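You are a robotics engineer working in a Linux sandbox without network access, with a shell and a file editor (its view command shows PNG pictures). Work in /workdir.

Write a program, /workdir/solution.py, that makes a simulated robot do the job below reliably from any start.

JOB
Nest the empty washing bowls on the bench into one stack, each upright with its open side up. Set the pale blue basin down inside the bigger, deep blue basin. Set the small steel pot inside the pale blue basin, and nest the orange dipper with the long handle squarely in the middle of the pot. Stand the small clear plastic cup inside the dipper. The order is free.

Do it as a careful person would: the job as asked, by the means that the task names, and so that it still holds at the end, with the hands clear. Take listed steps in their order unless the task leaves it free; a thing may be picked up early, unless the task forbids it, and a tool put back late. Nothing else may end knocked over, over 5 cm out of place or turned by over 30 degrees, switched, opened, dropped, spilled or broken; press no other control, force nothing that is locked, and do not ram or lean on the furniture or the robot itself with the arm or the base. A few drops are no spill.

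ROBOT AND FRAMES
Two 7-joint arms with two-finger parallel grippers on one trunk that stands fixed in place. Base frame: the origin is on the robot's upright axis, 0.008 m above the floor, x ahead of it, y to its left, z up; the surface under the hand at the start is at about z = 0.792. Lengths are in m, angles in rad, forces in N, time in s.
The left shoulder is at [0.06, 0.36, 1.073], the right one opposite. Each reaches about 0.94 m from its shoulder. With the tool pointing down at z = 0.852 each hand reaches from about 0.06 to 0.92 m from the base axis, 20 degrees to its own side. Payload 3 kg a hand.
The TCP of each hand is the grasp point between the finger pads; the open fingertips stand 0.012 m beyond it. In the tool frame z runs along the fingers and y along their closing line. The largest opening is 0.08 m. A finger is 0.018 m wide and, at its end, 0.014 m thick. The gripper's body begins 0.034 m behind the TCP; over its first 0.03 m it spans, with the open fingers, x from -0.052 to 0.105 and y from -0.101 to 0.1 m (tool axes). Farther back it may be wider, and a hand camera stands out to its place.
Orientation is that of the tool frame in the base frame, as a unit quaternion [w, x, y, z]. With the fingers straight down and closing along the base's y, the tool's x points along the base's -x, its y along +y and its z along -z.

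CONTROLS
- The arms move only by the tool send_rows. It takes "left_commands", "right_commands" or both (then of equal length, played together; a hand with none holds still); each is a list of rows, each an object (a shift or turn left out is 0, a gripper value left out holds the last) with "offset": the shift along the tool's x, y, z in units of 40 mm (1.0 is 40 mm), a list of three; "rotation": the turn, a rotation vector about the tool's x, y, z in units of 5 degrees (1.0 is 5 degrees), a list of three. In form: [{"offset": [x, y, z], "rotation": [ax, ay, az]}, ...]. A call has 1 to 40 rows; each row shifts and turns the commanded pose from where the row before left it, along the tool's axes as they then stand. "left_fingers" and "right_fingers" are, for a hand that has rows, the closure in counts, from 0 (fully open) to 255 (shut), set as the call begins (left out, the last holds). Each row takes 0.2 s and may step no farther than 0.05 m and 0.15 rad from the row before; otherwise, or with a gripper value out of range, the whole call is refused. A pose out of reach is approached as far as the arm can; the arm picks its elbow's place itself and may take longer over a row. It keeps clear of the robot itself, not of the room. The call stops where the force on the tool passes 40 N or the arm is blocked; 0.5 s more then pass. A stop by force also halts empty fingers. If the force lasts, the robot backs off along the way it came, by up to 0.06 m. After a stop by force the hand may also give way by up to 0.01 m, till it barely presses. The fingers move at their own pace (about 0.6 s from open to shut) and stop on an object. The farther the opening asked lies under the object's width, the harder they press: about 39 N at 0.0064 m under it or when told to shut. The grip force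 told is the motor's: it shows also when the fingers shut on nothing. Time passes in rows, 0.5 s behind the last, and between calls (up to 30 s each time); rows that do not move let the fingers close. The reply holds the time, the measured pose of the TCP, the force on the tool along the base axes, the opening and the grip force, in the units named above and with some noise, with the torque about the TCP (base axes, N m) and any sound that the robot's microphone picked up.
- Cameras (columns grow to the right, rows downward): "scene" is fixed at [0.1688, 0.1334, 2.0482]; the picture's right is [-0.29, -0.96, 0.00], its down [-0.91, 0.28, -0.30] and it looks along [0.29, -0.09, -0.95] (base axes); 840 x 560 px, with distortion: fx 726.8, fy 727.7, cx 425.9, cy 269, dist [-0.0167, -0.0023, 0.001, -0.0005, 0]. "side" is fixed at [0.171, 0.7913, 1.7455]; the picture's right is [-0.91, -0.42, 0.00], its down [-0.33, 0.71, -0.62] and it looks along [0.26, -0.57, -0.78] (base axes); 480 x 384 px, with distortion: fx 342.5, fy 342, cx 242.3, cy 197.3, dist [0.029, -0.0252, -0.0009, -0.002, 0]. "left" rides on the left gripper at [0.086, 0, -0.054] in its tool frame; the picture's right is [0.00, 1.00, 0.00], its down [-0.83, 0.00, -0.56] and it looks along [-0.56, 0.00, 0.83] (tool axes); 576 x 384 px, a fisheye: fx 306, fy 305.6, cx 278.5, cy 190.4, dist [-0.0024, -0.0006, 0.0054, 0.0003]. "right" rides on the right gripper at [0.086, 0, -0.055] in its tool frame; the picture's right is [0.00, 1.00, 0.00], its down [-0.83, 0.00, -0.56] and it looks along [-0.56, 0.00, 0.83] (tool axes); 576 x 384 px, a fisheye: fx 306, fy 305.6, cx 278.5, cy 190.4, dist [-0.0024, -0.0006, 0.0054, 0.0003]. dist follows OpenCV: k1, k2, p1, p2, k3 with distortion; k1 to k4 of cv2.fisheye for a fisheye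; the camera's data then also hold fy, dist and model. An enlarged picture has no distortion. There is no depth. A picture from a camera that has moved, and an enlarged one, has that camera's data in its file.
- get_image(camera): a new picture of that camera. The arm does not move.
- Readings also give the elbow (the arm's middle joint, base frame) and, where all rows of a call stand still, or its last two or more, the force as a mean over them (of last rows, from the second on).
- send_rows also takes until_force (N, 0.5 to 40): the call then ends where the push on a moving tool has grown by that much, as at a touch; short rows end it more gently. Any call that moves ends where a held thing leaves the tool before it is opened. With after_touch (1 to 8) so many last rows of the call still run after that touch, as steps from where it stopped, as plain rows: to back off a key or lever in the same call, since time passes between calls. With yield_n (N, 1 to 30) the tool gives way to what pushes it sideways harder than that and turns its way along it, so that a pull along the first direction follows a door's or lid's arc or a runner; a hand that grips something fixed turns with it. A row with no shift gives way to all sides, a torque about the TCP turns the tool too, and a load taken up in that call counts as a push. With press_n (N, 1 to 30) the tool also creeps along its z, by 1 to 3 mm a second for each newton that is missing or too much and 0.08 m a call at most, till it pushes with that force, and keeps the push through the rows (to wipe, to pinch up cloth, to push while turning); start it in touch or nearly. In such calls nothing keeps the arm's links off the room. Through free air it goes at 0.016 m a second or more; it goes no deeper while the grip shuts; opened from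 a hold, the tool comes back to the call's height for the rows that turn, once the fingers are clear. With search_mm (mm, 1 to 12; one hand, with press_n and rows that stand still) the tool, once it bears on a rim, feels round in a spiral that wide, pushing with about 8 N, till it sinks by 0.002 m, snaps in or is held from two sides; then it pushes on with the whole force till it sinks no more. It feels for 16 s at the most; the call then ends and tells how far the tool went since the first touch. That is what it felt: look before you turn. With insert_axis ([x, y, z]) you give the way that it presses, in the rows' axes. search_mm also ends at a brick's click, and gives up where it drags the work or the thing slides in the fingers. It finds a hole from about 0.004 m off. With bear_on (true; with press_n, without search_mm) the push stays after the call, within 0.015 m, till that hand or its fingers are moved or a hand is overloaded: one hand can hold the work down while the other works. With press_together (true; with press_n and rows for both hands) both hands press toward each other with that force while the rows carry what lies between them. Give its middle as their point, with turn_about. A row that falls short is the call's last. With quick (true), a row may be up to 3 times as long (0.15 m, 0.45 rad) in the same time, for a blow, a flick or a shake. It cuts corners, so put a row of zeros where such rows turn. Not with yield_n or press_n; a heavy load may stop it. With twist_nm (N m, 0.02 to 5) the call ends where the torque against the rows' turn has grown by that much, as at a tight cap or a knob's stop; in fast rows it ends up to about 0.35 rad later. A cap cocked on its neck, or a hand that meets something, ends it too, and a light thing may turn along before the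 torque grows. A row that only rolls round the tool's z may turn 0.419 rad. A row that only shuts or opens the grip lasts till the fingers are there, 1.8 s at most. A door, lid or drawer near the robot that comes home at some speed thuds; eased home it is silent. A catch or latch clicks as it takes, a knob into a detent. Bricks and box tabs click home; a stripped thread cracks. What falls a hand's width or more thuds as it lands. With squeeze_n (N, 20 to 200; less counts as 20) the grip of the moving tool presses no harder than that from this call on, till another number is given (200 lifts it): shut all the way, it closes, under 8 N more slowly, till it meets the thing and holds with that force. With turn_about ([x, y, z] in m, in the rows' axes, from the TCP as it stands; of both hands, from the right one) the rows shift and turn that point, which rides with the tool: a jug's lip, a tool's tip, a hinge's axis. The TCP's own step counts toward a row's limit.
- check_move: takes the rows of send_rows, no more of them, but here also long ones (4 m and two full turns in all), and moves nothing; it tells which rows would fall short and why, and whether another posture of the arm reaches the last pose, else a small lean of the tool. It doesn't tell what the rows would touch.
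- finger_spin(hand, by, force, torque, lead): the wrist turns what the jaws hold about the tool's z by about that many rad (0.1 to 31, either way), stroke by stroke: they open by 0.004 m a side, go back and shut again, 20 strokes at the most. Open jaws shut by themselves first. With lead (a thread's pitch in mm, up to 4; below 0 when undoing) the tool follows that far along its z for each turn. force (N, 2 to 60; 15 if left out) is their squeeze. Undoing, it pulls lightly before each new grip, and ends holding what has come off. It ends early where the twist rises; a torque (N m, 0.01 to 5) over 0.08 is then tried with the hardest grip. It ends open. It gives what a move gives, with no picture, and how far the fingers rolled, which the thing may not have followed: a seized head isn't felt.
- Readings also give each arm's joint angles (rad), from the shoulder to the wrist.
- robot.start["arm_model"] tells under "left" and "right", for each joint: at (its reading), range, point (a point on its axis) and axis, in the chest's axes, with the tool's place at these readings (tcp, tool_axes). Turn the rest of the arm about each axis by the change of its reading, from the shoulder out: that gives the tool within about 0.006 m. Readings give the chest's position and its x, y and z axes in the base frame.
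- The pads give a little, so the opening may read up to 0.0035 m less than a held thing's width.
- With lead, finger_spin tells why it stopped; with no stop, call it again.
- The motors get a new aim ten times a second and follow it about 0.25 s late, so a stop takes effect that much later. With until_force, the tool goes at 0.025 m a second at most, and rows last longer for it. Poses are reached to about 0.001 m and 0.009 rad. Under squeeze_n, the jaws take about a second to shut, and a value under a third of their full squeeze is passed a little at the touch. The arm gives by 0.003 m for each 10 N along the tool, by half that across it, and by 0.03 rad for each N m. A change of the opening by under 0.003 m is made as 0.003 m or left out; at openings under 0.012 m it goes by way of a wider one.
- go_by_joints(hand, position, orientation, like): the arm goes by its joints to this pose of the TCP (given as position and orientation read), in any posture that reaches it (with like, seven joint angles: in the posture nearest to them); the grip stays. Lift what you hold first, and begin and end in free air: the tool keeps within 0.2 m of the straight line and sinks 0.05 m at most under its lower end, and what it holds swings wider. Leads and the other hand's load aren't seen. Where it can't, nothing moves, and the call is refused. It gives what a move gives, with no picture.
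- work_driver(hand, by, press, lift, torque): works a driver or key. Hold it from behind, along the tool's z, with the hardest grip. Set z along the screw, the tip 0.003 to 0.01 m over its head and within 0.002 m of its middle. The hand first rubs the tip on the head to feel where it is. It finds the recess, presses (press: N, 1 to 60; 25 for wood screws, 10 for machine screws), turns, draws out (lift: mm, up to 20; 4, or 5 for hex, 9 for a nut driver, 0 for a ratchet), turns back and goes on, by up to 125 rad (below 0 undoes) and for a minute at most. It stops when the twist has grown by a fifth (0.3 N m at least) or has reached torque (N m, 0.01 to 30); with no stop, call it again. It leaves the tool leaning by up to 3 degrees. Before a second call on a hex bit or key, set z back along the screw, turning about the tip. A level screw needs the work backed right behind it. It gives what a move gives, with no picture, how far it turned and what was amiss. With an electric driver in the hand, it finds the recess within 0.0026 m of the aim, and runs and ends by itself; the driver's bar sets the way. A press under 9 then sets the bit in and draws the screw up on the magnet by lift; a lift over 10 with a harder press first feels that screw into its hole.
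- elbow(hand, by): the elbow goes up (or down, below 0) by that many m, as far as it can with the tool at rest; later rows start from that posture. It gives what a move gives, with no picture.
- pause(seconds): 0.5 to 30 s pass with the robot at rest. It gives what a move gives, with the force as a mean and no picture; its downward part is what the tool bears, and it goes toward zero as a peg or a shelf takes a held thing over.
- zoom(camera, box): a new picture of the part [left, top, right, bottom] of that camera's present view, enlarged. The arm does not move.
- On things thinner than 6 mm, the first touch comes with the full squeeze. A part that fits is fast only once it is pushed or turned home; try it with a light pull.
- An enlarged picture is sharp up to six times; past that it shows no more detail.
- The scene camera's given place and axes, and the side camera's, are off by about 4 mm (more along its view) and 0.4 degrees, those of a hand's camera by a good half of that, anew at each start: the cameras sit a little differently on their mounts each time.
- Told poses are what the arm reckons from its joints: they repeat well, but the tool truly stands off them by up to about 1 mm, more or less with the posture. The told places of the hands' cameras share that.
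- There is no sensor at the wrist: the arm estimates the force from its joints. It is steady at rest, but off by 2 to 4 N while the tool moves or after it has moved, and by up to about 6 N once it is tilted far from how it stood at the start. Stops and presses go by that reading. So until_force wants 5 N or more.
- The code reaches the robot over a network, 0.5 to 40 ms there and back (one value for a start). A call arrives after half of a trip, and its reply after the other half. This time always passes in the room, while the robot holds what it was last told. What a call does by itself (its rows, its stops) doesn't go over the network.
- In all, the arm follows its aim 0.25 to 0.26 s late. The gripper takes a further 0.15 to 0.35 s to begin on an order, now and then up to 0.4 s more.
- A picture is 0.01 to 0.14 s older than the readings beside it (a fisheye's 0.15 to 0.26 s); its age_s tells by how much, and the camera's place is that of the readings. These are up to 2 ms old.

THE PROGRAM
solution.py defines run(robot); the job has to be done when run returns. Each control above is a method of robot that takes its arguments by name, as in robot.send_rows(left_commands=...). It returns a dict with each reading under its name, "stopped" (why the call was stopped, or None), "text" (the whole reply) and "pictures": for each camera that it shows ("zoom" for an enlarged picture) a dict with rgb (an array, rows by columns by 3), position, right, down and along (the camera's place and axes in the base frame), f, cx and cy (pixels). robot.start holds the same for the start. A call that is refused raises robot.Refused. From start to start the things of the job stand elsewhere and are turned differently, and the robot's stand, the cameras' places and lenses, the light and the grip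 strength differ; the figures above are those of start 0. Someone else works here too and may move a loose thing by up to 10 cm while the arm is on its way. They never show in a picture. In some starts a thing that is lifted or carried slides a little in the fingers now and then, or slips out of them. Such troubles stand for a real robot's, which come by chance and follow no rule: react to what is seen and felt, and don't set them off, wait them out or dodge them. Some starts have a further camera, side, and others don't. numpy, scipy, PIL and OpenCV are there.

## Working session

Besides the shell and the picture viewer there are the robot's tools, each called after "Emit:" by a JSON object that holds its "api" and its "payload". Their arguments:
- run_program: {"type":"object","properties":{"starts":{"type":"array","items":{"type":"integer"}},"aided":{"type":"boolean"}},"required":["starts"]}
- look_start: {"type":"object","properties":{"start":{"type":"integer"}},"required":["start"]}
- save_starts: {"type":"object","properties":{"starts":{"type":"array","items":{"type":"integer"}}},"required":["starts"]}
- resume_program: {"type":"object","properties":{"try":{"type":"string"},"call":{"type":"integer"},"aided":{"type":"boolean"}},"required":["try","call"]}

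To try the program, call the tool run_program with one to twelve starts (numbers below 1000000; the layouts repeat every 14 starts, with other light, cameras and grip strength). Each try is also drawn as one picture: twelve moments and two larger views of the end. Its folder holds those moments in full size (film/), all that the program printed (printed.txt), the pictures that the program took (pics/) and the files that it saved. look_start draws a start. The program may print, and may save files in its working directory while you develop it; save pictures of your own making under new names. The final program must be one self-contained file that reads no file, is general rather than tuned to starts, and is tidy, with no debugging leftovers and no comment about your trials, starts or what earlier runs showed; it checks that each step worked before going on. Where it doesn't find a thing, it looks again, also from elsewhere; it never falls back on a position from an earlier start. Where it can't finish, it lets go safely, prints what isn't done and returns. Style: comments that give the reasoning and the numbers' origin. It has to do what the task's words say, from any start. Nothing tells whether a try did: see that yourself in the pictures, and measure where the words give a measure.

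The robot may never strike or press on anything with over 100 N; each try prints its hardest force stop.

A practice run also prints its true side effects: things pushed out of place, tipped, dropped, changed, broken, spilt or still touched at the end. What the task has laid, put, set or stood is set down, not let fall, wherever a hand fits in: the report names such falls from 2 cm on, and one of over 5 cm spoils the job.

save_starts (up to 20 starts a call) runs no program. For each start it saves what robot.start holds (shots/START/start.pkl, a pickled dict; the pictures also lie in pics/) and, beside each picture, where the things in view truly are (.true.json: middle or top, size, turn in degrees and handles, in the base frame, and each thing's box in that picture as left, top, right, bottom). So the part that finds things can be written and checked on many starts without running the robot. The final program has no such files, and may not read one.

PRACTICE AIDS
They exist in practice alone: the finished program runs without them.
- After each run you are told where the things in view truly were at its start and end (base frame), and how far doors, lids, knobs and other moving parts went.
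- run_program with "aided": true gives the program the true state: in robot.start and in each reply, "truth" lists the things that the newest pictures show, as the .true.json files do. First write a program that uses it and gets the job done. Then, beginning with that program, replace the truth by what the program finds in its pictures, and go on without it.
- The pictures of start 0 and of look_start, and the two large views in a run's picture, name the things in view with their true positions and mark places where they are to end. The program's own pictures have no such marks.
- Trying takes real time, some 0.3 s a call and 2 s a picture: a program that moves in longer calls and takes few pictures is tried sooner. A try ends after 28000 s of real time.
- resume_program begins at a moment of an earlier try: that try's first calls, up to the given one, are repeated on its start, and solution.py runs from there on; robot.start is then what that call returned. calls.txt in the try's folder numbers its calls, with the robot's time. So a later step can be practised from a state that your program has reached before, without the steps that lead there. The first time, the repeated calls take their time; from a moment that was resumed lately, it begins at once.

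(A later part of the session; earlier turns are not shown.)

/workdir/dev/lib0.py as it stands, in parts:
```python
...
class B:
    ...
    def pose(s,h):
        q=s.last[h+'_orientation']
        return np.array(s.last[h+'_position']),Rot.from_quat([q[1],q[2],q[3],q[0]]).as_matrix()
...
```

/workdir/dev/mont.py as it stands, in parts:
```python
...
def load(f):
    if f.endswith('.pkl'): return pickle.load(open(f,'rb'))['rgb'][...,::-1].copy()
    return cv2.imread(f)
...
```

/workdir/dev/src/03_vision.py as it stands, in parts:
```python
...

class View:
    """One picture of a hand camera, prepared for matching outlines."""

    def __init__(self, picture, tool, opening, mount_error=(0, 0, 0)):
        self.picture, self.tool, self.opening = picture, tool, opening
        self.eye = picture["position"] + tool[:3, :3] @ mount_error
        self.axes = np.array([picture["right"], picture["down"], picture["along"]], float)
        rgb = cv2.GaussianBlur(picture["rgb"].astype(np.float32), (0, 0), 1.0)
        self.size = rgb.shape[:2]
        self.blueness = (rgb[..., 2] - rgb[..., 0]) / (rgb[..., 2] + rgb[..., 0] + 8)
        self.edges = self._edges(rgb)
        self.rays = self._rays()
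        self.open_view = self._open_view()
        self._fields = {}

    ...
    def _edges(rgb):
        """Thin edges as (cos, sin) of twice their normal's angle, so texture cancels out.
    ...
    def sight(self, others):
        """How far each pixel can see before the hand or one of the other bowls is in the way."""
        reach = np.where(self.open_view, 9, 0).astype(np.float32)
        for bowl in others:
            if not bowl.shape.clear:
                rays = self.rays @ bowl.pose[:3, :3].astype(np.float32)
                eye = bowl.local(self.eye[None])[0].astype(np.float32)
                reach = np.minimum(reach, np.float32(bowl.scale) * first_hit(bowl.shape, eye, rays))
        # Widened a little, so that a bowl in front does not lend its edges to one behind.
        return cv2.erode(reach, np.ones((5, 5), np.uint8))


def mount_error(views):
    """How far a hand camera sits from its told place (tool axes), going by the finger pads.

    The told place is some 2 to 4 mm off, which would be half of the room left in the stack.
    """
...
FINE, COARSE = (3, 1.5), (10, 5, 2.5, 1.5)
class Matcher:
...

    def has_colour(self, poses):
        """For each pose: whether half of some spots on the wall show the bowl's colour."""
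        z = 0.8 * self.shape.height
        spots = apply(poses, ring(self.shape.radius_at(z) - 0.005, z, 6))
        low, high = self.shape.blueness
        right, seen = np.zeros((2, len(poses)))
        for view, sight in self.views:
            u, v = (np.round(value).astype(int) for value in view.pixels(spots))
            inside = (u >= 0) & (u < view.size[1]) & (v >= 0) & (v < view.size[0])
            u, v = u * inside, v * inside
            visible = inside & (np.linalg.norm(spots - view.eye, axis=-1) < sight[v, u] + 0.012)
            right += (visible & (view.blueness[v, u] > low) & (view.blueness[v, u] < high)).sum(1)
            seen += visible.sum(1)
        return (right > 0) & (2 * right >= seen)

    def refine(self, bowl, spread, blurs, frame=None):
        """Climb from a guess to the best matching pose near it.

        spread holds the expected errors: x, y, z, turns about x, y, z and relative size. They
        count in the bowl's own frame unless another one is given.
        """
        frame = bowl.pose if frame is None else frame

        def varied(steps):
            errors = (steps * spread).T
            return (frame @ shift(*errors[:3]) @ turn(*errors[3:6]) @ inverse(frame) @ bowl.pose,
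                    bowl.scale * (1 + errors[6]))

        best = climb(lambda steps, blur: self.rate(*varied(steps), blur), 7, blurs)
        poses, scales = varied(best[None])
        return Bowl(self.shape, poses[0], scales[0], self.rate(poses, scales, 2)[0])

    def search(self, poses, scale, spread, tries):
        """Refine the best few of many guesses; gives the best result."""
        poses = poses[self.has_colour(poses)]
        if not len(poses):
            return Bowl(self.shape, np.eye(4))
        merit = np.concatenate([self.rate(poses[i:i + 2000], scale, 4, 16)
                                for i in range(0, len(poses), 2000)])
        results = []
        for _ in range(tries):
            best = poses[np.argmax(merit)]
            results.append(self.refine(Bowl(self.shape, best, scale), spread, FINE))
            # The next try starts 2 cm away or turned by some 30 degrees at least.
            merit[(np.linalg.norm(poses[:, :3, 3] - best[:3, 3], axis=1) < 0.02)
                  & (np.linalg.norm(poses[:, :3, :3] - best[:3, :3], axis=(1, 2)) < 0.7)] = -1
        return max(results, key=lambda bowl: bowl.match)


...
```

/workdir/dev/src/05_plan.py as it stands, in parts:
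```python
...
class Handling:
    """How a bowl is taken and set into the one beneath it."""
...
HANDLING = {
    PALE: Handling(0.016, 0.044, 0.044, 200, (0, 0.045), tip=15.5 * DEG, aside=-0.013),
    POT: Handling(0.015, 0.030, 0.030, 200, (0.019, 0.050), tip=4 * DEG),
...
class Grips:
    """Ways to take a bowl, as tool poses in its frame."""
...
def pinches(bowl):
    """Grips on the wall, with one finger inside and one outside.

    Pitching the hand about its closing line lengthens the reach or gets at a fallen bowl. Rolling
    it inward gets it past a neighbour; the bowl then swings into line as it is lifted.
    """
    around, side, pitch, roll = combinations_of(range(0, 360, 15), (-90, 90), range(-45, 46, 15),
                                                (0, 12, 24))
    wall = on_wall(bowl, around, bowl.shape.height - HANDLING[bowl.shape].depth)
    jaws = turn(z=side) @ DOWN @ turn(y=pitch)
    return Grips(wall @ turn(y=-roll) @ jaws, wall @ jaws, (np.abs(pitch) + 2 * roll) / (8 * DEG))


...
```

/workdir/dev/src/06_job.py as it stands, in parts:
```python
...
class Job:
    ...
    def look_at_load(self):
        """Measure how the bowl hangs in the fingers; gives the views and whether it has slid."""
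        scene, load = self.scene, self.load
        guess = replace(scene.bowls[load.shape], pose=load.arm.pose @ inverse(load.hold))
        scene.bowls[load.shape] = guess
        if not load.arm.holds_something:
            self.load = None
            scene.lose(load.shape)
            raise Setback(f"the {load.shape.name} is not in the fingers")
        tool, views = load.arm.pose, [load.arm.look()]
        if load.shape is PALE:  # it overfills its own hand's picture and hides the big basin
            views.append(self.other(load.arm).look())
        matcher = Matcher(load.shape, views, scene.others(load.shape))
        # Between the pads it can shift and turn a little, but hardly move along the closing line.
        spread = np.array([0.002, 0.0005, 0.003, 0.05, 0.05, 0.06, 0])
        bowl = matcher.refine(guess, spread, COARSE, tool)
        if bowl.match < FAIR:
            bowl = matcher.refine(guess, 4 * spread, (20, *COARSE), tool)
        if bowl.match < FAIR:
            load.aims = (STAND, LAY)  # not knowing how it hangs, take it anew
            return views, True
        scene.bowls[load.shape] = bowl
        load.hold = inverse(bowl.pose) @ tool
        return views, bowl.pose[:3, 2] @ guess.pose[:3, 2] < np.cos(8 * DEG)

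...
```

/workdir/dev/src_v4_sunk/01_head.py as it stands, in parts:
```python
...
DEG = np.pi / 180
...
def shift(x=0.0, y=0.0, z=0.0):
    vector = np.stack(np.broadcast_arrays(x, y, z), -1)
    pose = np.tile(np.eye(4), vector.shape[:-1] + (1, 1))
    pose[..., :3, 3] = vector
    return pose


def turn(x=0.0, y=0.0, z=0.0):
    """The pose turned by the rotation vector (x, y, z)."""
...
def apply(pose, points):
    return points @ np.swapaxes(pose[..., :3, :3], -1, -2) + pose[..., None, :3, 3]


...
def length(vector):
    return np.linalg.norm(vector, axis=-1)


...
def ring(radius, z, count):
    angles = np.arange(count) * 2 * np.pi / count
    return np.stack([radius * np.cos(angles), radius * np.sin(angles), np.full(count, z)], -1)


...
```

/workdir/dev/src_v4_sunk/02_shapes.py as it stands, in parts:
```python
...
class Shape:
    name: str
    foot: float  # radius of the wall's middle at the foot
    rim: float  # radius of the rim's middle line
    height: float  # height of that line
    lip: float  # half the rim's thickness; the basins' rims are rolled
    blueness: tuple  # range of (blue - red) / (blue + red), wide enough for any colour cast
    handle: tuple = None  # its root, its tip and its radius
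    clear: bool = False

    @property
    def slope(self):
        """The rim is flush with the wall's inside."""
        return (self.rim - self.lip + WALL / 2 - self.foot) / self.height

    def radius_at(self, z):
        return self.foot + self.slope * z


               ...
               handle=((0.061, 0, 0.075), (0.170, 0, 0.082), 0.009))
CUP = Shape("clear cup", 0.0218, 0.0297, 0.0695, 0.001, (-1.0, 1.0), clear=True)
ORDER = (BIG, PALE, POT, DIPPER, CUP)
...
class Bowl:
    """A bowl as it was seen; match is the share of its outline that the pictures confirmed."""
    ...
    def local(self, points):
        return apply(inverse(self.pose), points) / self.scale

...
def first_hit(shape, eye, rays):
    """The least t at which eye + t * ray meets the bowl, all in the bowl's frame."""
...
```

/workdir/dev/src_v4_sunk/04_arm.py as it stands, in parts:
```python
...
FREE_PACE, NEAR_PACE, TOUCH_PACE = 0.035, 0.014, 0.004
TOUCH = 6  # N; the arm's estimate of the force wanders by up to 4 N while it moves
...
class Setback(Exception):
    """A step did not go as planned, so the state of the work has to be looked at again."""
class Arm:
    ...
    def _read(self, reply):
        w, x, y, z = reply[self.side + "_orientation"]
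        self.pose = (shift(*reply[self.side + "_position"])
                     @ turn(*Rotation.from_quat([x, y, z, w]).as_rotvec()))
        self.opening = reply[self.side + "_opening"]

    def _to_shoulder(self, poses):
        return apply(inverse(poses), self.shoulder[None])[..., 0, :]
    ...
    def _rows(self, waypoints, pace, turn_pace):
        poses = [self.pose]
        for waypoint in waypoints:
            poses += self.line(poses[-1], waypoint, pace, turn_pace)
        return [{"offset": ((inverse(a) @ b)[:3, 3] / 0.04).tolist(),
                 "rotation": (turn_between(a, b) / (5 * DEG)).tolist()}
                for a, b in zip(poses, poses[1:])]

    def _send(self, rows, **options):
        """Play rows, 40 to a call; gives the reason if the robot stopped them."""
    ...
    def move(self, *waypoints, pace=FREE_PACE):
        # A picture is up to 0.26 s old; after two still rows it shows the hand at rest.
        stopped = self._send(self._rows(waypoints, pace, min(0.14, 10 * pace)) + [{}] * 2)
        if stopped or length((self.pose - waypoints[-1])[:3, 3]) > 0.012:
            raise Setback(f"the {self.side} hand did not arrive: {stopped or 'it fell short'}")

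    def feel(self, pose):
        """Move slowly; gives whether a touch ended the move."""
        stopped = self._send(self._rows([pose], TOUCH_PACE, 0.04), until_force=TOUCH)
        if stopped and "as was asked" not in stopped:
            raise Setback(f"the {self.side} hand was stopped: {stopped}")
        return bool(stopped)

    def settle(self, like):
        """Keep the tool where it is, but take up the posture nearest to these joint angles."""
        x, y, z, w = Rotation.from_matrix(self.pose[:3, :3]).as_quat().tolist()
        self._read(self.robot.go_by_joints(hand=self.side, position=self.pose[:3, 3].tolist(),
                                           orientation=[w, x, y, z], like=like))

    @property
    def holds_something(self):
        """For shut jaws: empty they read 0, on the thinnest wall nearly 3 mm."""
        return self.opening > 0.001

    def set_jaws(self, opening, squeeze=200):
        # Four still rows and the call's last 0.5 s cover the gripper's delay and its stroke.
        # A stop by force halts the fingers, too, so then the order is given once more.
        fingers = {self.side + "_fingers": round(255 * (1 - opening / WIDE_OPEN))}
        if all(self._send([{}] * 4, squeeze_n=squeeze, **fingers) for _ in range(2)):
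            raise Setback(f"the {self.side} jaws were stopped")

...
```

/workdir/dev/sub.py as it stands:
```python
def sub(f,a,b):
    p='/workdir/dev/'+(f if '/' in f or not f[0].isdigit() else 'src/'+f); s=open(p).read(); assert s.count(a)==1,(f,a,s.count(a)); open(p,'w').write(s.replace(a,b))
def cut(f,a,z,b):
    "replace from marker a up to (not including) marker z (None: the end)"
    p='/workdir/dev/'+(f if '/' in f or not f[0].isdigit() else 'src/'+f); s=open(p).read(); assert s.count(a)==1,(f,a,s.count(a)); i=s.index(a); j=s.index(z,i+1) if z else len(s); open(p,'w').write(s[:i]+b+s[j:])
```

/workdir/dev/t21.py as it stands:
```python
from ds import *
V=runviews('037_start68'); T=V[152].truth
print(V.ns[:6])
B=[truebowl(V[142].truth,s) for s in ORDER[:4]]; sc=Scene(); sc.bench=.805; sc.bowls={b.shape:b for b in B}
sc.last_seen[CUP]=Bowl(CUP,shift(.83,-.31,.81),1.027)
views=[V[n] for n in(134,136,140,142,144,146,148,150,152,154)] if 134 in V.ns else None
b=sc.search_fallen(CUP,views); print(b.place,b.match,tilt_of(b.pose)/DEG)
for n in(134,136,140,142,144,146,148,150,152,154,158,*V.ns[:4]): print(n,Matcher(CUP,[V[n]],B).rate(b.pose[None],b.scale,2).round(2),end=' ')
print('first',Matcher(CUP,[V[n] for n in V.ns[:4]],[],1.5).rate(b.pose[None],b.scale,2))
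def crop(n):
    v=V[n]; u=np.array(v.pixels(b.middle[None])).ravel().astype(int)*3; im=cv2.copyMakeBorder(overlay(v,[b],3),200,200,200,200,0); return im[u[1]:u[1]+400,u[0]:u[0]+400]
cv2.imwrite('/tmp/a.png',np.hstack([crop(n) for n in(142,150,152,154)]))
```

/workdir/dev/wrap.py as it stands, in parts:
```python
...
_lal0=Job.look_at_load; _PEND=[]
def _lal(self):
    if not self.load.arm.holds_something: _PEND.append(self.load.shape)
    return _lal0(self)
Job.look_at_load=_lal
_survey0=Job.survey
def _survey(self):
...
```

View /tmp/a.png

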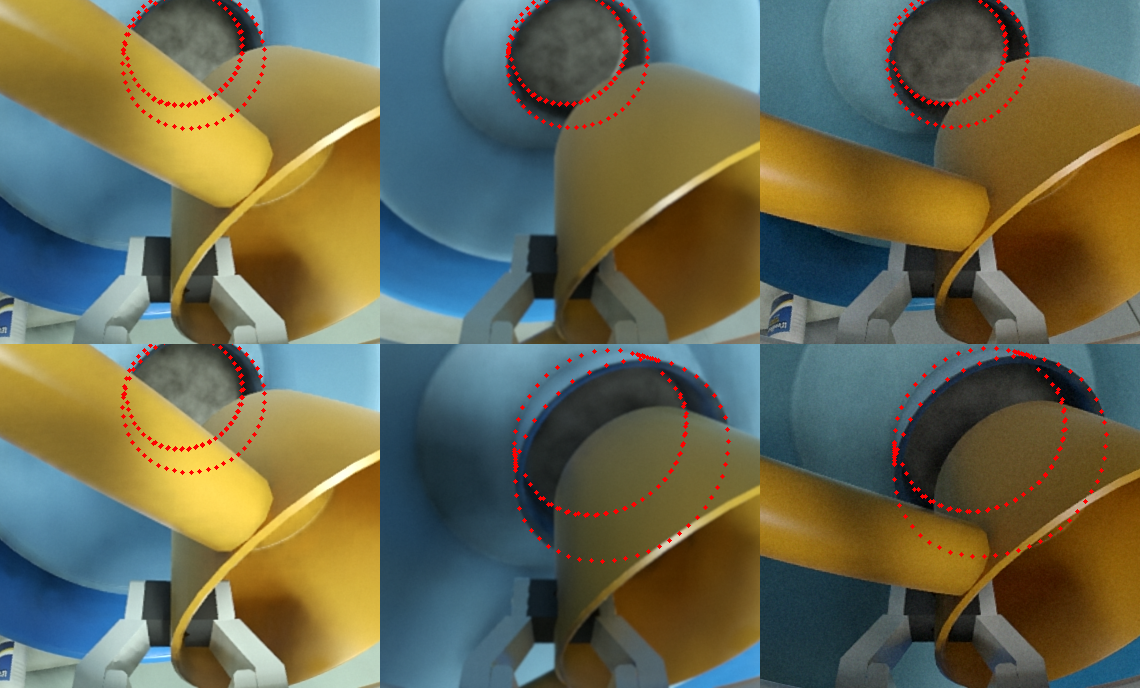

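```bash
cd /workdir/dev && cp src_v4_sunk/05_plan.py src_v4_sunk/06_job.py src/ && python - <<'E'
from sub import *
sub('05_plan.py','PALE: Handling(0.016, 0.044, 0.044, 200, (0, 0.045), tip=15.5 * DEG, aside=-0.013)','PALE: Handling(0.015, 0.052, 0.044, 200, (0, 0.045), tip=15 * DEG, aside=-0.012)')
sub('05_plan.py','''    return Grips(wall @ turn(y=-roll) @ jaws, wall @ jaws, (np.abs(pitch) + 2 * roll) / (8 * DEG))''','''    rolled = turn(y=-roll) @ shift(bowl.shape.lip * np.sin(roll))  # out, to pass the rim's bulge
    return Grips(wall @ rolled @ jaws, wall @ jaws, (np.abs(pitch) + 2 * roll) / (8 * DEG))''')
# handle hides things
sub('03_vision.py','''            if not bowl.shape.clear:
                rays = self.rays @ bowl.pose[:3, :3].astype(np.float32)
                eye = bowl.local(self.eye[None])[0].astype(np.float32)
                reach = np.minimum(reach, np.float32(bowl.scale) * first_hit(bowl.shape, eye, rays))
''','''            rays = self.rays @ bowl.pose[:3, :3].astype(np.float32)
            eye = bowl.local(self.eye[None])[0].astype(np.float32)
            if not bowl.shape.clear:
                reach = np.minimum(reach, np.float32(bowl.scale) * first_hit(bowl.shape, eye, rays))
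            if bowl.shape.handle:  # taken as a string of beads
                root, tip, radius = bowl.shape.handle
                for bead in np.float32(np.linspace(root, tip, 20) - eye):
                    ahead = rays @ bead
                    hit = (ahead > 0) & (bead @ bead - ahead ** 2 < radius ** 2)
                    reach = np.where(hit, np.minimum(reach, ahead), reach)
''')
sub('03_vision.py','np.where(self.open_view, 9, 0)','np.where(self.open_view, FAR, 0)')
sub('03_vision.py','''class View:''','''FAR = 9  # m; the sight where no bowl is in the way


class View:''')
sub('03_vision.py','''        self.edges = self._edges(rgb)
''','''        self.grey = np.ptp(rgb, axis=-1) < 0.35 * (rgb.max(-1) + 8)  # colour casts come to 0.2
        self.edges = self._edges(rgb)
''')
cut('03_vision.py','    def has_colour(self, poses):','    def refine(','''    def has_colour(self, poses):
        """For each pose: whether half of some spots on the wall show the bowl's colour.

        Clear plastic shows what is behind it, which is the grey bench or another bowl.
        """
        z = (0.5 if self.shape.clear else 0.8) * self.shape.height
        spots = apply(poses, ring(self.shape.radius_at(z) - 0.005, z, 6))
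        right, seen = np.zeros((2, len(poses)))
        for view, sight in self.views:
            u, v = (np.round(value).astype(int) for value in view.pixels(spots))
            inside = (u >= 0) & (u < view.size[1]) & (v >= 0) & (v < view.size[0])
            pixels = v * inside, u * inside
            visible = inside & (length(spots - view.eye) < sight[pixels] + 0.012)
            if self.shape.clear:
                fits = view.grey[pixels] | (sight[pixels] < FAR)
            else:
                low, high = self.shape.blueness
                fits = (low < view.blueness[pixels]) & (view.blueness[pixels] < high)
            right += (visible & fits).sum(1)
            seen += visible.sum(1)
        return (right > 0) & (2 * right >= seen)

''')
sub('03_vision.py','''            results.append(self.refine(Bowl(self.shape, best, scale), spread, FINE))
''','''            bowl = self.refine(Bowl(self.shape, best, scale), spread, FINE)
            results.append(bowl if self.has_colour(bowl.pose[None])[0] else replace(bowl, match=0))
''')
sub('02_shapes.py','''    blueness: tuple  # range''','''    blueness: tuple = None  # range''')
sub('02_shapes.py','0.001, (-1.0, 1.0), clear=True)','0.001, clear=True)')
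sub('04_arm.py','''        self.opening = reply[self.side + "_opening"]
''','''        self.opening = reply[self.side + "_opening"]
        self.grip_force = reply[self.side + "_grasp_force"]
''')
cut('04_arm.py','    @property\n    def holds','    def set_jaws','''    def holds_something(self):
        """For shut jaws: empty they read 0, on the thinnest wall nearly 3 mm.

        Jaws that press with under 5 N are still closing, so they are given a second more.
        """
        if self.grip_force < 5:
            self._send([{}] * 3)
        return self.opening > 0.001 and self.grip_force >= 5

''')
s=open('src/06_job.py').read().replace('holds_something','holds_something()'); open('src/06_job.py','w').write(s)
cut('04_arm.py','    def feel(self, pose):','    def settle','''    def feel(self, pose):
        """Move slowly; gives whether a touch ended the move. Only a real one is felt twice."""
        for _ in range(2):
            stopped = self._send(self._rows([pose], TOUCH_PACE, 0.04), until_force=TOUCH)
            if not stopped:
                return False
            if "as was asked" not in stopped:
                raise Setback(f"the {self.side} hand was stopped: {stopped}")
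        return True

''')
cut('wrap.py','def _lal(self):','Job.look_at_load=_lal','''def _lal(self):
    sh=self.load.shape
    try: return _lal0(self)
    except Setback: _PEND.append(sh); raise
''')
E
python t21.py; python t20.py 2>&1 | head -8
```

```text
[4, 6, 10, 12, 18, 20]
[0.64177466 0.16343171 0.81281118] 0.43855400455808174 71.26075816080782
134 [0.] 136 [0.13] 140 [0.28] 142 [0.66] 144 [0.28] 146 [0.48] 148 [0.36] 150 [0.] 152 [0.44] 154 [0.46] 158 [0.19] 4 [0.] 6 [0.1] 10 [0.01] 12 [0.63] first [0.05737162]
036_start5 [0.009 0.003 0.004] [   0.   30.   60.   90.  120.  150.  180. -150. -120.  -90.  -60.  -30.]
0 big [-0.001 -0.001 -0.001  0.003  0.007  0.01   0.012  0.012  0.01   0.008  0.004 -0.   ] self [-0.001]
-0.02 big [0.013 0.012 0.014 0.018 0.022 0.027 0.029 0.03  0.027 0.023 0.019 0.015] self [-0.]
-0.05 big [0.035 0.034 0.036 0.04  0.045 0.049 0.052 0.052 0.05  0.046 0.041 0.037] self [0.025]
036_start52 [-0.005 -0.023  0.004] [   0.   30.   60.   90.  120.  150.  180. -150. -120.  -90.  -60.  -30.]
0 big [ 0.008  0.014  0.018  0.018  0.014  0.009 -0.001 -0.002 -0.004 -0.004 -0.002 -0.001] self [-0.001]
-0.02 big [ 0.023  0.034  0.037  0.038  0.034  0.025  0.014  0.005 -0.    -0.     0.004  0.012] self [-0.]
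-0.05 big [0.046 0.057 0.064 0.065 0.056 0.046 0.036 0.026 0.021 0.02  0.025 0.034] self [0.025]
```

```bash
cd /workdir && cat dev/build.sh && wc -l dev/src/* && cat dev/src/01_head.py dev/src/02*.py
```

```text
#!/bin/sh
# build.sh [dev] : concatenates the parts into solution.py
cd /workdir; cat dev/src/*.py > solution.py; for f in "$@"; do cat dev/$f.py >> solution.py; done; python -c "import ast;ast.parse(open('solution.py').read())"
   84 dev/src/01_head.py
  176 dev/src/02_shapes.py
  401 dev/src/03_vision.py
  143 dev/src/04_arm.py
  240 dev/src/05_plan.py
  373 dev/src/06_job.py
 1417 total
"""Nest five washing bowls into one stack: big basin, pale basin, steel pot, dipper, clear cup.

Every bowl is modelled as a thin cone with a floor and a rim. The hand cameras find a bowl by
matching that model's outline to the edges in their pictures: on the bench, in the fingers and
in the stack. Each bowl is pinched by its wall, carried over, lowered until it touches and let
go. After every step the program looks at what really happened and goes on from there.
"""
import itertools
from dataclasses import dataclass, replace

import cv2
import numpy as np
from scipy.spatial import ConvexHull
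from scipy.spatial.transform import Rotation

DEG = np.pi / 180
UP = np.array([0.0, 0.0, 1.0])


# ---------------------------------------------------------------------------------------------
# Poses are 4 x 4 matrices. The helpers also take arrays of arguments and give arrays of poses.
# ---------------------------------------------------------------------------------------------

def shift(x=0.0, y=0.0, z=0.0):
    vector = np.stack(np.broadcast_arrays(x, y, z), -1)
    pose = np.tile(np.eye(4), vector.shape[:-1] + (1, 1))
    pose[..., :3, 3] = vector
    return pose


def turn(x=0.0, y=0.0, z=0.0):
    """The pose turned by the rotation vector (x, y, z)."""
    vector = np.stack(np.broadcast_arrays(x, y, z), -1).astype(float)
    pose = np.tile(np.eye(4), vector.shape[:-1] + (1, 1))
    matrices = Rotation.from_rotvec(vector.reshape(-1, 3)).as_matrix()
    pose[..., :3, :3] = matrices.reshape(vector.shape[:-1] + (3, 3))
    return pose


def inverse(pose):
    return np.linalg.inv(pose)


def apply(pose, points):
    return points @ np.swapaxes(pose[..., :3, :3], -1, -2) + pose[..., None, :3, 3]


def unit(vectors):
    return vectors / (np.linalg.norm(vectors, axis=-1, keepdims=True) + 1e-12)


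def heading(vector):
    return np.arctan2(vector[..., 1], vector[..., 0])


def level(vector):
    return vector * (1, 1, 0)


def length(vector):
    return np.linalg.norm(vector, axis=-1)


def wrap(angle):
    return (angle + np.pi) % (2 * np.pi) - np.pi


def turn_between(a, b):
    """Rotation vector from pose a to pose b, in a's axes."""
    return Rotation.from_matrix(a[:3, :3].T @ b[:3, :3]).as_rotvec()


def at_height(pose, z):
    return shift(z=z - pose[..., 2, 3]) @ pose


def ring(radius, z, count):
    angles = np.arange(count) * 2 * np.pi / count
    return np.stack([radius * np.cos(angles), radius * np.sin(angles), np.full(count, z)], -1)


DOWN = turn(y=np.pi)  # the tool with its fingers straight down and its camera toward the robot


# ---------------------------------------------------------------------------------------------
# The bowls. A bowl's frame has its origin under the middle of its floor, z toward the opening
# and x along the handle. Only the proportions are taken from here; the cameras measure the size.
# ---------------------------------------------------------------------------------------------

FLOOR = 0.004  # thickness of every bowl's floor
WALL = 0.003  # and of its wall


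@dataclass(frozen=True)
class Shape:
    name: str
    foot: float  # radius of the wall's middle at the foot
    rim: float  # radius of the rim's middle line
    height: float  # height of that line
    lip: float  # half the rim's thickness; the basins' rims are rolled
    blueness: tuple = None  # range of (blue - red) / (blue + red), wide enough for any colour cast
    handle: tuple = None  # its root, its tip and its radius
    clear: bool = False

    @property
    def slope(self):
        """The rim is flush with the wall's inside."""
        return (self.rim - self.lip + WALL / 2 - self.foot) / self.height

    def radius_at(self, z):
        return self.foot + self.slope * z


BIG = Shape("big blue basin", 0.167, 0.240, 0.165, 0.0085, (0.35, 1.0))
PALE = Shape("pale blue basin", 0.113, 0.1765, 0.121, 0.007, (0.05, 0.5))
POT = Shape("steel pot", 0.064, 0.0665, 0.050, 0.0017, (-0.35, 0.35))
DIPPER = Shape("orange dipper", 0.048, 0.0615, 0.0845, 0.0015, (-1.0, -0.3),
               handle=((0.061, 0, 0.075), (0.170, 0, 0.082), 0.009))
CUP = Shape("clear cup", 0.0218, 0.0297, 0.0695, 0.001, clear=True)
ORDER = (BIG, PALE, POT, DIPPER, CUP)


def beneath(shape):
    return ORDER[ORDER.index(shape) - 1]


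@dataclass(frozen=True, eq=False)
class Bowl:
    """A bowl as it was seen; match is the share of its outline that the pictures confirmed."""
    shape: Shape
    pose: np.ndarray
    scale: float = 1.0
    match: float = 0.0

    @property
    def place(self):
        return self.pose[:3, 3]

    @property
    def middle(self):
        return self.place + self.pose[:3, 2] * self.scale * self.shape.height / 2

    @property
    def marks(self):
        """Its middle and its handle's tip: if these stay, it has not moved."""
        handle = self.shape.handle
        return np.array([self.middle, *(apply(self.pose, np.array(handle[1:2])) if handle else ())])

    def local(self, points):
        return apply(inverse(self.pose), points) / self.scale

    def skin(self, count=72):
        """Points on the outside, count to a ring, in the bowl's own frame."""
        shape = self.shape
        heights = np.linspace(0, shape.height, count // 12, endpoint=False)
        points = [ring(shape.radius_at(z) + WALL / 2, z, count) for z in heights]
        points.append(ring(shape.rim + shape.lip, shape.height, count))
        if shape.handle:
            root, tip, radius = shape.handle
            points += [middle + ring(radius, 0, 4)[:, ::-1]
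                       for middle in np.linspace(root, tip, count // 4)]
        return self.scale * np.concatenate(points)

    def distance(self, points):
        """From each point to the nearest of wall, floor, rim and handle."""
        shape, local = self.shape, self.local(points)
        radius, z = np.hypot(local[..., 0], local[..., 1]), local[..., 2]
        nearest = np.clip((z + (radius - shape.foot) * shape.slope) / (1 + shape.slope ** 2),
                          0, shape.height)
        distances = [np.hypot(radius - shape.radius_at(nearest), z - nearest) - WALL / 2,
                     np.hypot(np.maximum(radius - shape.foot, 0), z - FLOOR / 2) - FLOOR / 2,
                     np.hypot(radius - shape.rim, z - shape.height) - 1.5 * shape.lip]
        if shape.handle:
            root, tip, thickness = shape.handle
            along = np.subtract(tip, root)
            share = np.clip((local - root) @ along / (along @ along), 0, 1)
            distances.append(length(local - root - share[..., None] * along) - thickness)
        return self.scale * np.min(distances, axis=0)

    def height_under(self, points):
        """For an upright bowl: the height of its inside under each point, 0 beside the bowl."""
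        shape = self.shape
        radius = length(level(points - self.place)) / self.scale
        inside = np.clip((radius - shape.foot) / shape.slope, FLOOR, shape.height + shape.lip)
        return (radius < shape.rim + shape.lip) * (self.place[2] + self.scale * inside)


def first_hit(shape, eye, rays):
    """The least t at which eye + t * ray meets the bowl, all in the bowl's frame."""
    ex, ey, ez = np.moveaxis(eye, -1, 0)
    x, y, z = np.moveaxis(rays, -1, 0)
    eye_radius = shape.radius_at(ez)
    a = x * x + y * y - (shape.slope * z) ** 2
    b = ex * x + ey * y - eye_radius * shape.slope * z
    c = ex * ex + ey * ey - eye_radius ** 2
    least = np.full(x.shape, np.inf, np.float32)
    with np.errstate(invalid="ignore", divide="ignore"):
        root = np.sqrt(b * b - a * c)
        for t in ((-b - root) / a, (-b + root) / a):
            height = ez + t * z
            least = np.where((t > 0) & (t < least) & (height > 0) & (height < shape.height),
                             t, least)
        # The floor is a disc; a flat ring stands in for the rim.
        for height, inner, outer in ((FLOOR / 2, 0, shape.foot),
                                     (shape.height, shape.rim - shape.lip, shape.rim + shape.lip)):
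            t = (height - ez) / z
            radius = np.hypot(ex + t * x, ey + t * y)
            least = np.where((t > 0) & (t < least) & (radius >= inner) & (radius < outer), t, least)
    return least


def outline(shape, eyes, count):
    """The edges that a bowl shows to each of the eyes: points, tangents and whether in sight."""
    eye = eyes[:, None, :]
    parts = []

    def tube_edge(middle, along, radius, shows=True):
        parts.append((middle + radius * unit(np.cross(middle - eye, along)), along, shows))

    around = np.cross(UP, ring(1, 0, count))
    rim_shows = foot_shows = True
    if shape.clear:
        # Clear plastic shows little but its silhouette, unless it is seen nearly end on.
        facing = (eye * ring(1, 0, count)).sum(-1) > shape.radius_at(eye[..., 2])
        end_on = np.abs(eye[..., 2]) > 0.6 * length(eye)
        rim_shows = end_on | (facing != (eye[..., 2] > shape.height))
        foot_shows = end_on | (facing != (eye[..., 2] < 0))
    else:
        parts.append((ring(shape.radius_at(FLOOR) - WALL / 2, FLOOR, count), around, True))
    # The rim's inner edge is left out: it has the bowl's own colour on both sides.
    tube_edge(ring(shape.rim, shape.height, count), around, shape.lip, rim_shows)
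    parts.append((ring(shape.foot + WALL / 2, 0.001, count), around, foot_shows))

    # The wall's two contour lines lie where the line of sight grazes the cone.
    grazing = shape.radius_at(eye[..., 2]) / (np.hypot(eye[..., 0], eye[..., 1]) + 1e-9)
    heights = np.linspace(0.1, 0.9, count // (2 if shape.clear else 4)) * (shape.height - shape.lip)
    radii = shape.radius_at(heights) + WALL / 2
    for sign in (-1, 1):
        angle = np.arctan2(eye[..., 1], eye[..., 0]) + sign * np.arccos(np.clip(grazing, -1, 1))
        outward = np.stack([np.cos(angle), np.sin(angle), 0 * angle], -1)
        parts.append((outward * radii[:, None] + UP * heights[:, None],
                      outward * shape.slope + UP, np.abs(grazing) < 1))

    if shape.handle:
        root, tip, radius = shape.handle
        for side in (-radius, radius):
            tube_edge(np.linspace(root, tip, count // 3 + 1)[1:], unit(np.subtract(tip, root)), side)

    sizes = [(len(eyes), part[0].shape[-2]) for part in parts]
    points, tangents = (
        np.concatenate([np.broadcast_to(part[i], size + (3,)) for part, size in zip(parts, sizes)],
                       1, dtype=np.float32) for i in (0, 1))
    exists = np.concatenate([np.broadcast_to(part[2], size) for part, size in zip(parts, sizes)], 1)
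    eye = eye.astype(np.float32)
    rays = points - eye
    # A point is hidden when its own bowl lies more than 5 mm in front of it.
    hidden = (1 - first_hit(shape, eye, rays)) * length(rays) > 0.005
    return points, tangents, exists & (shape.clear | ~hidden)
```

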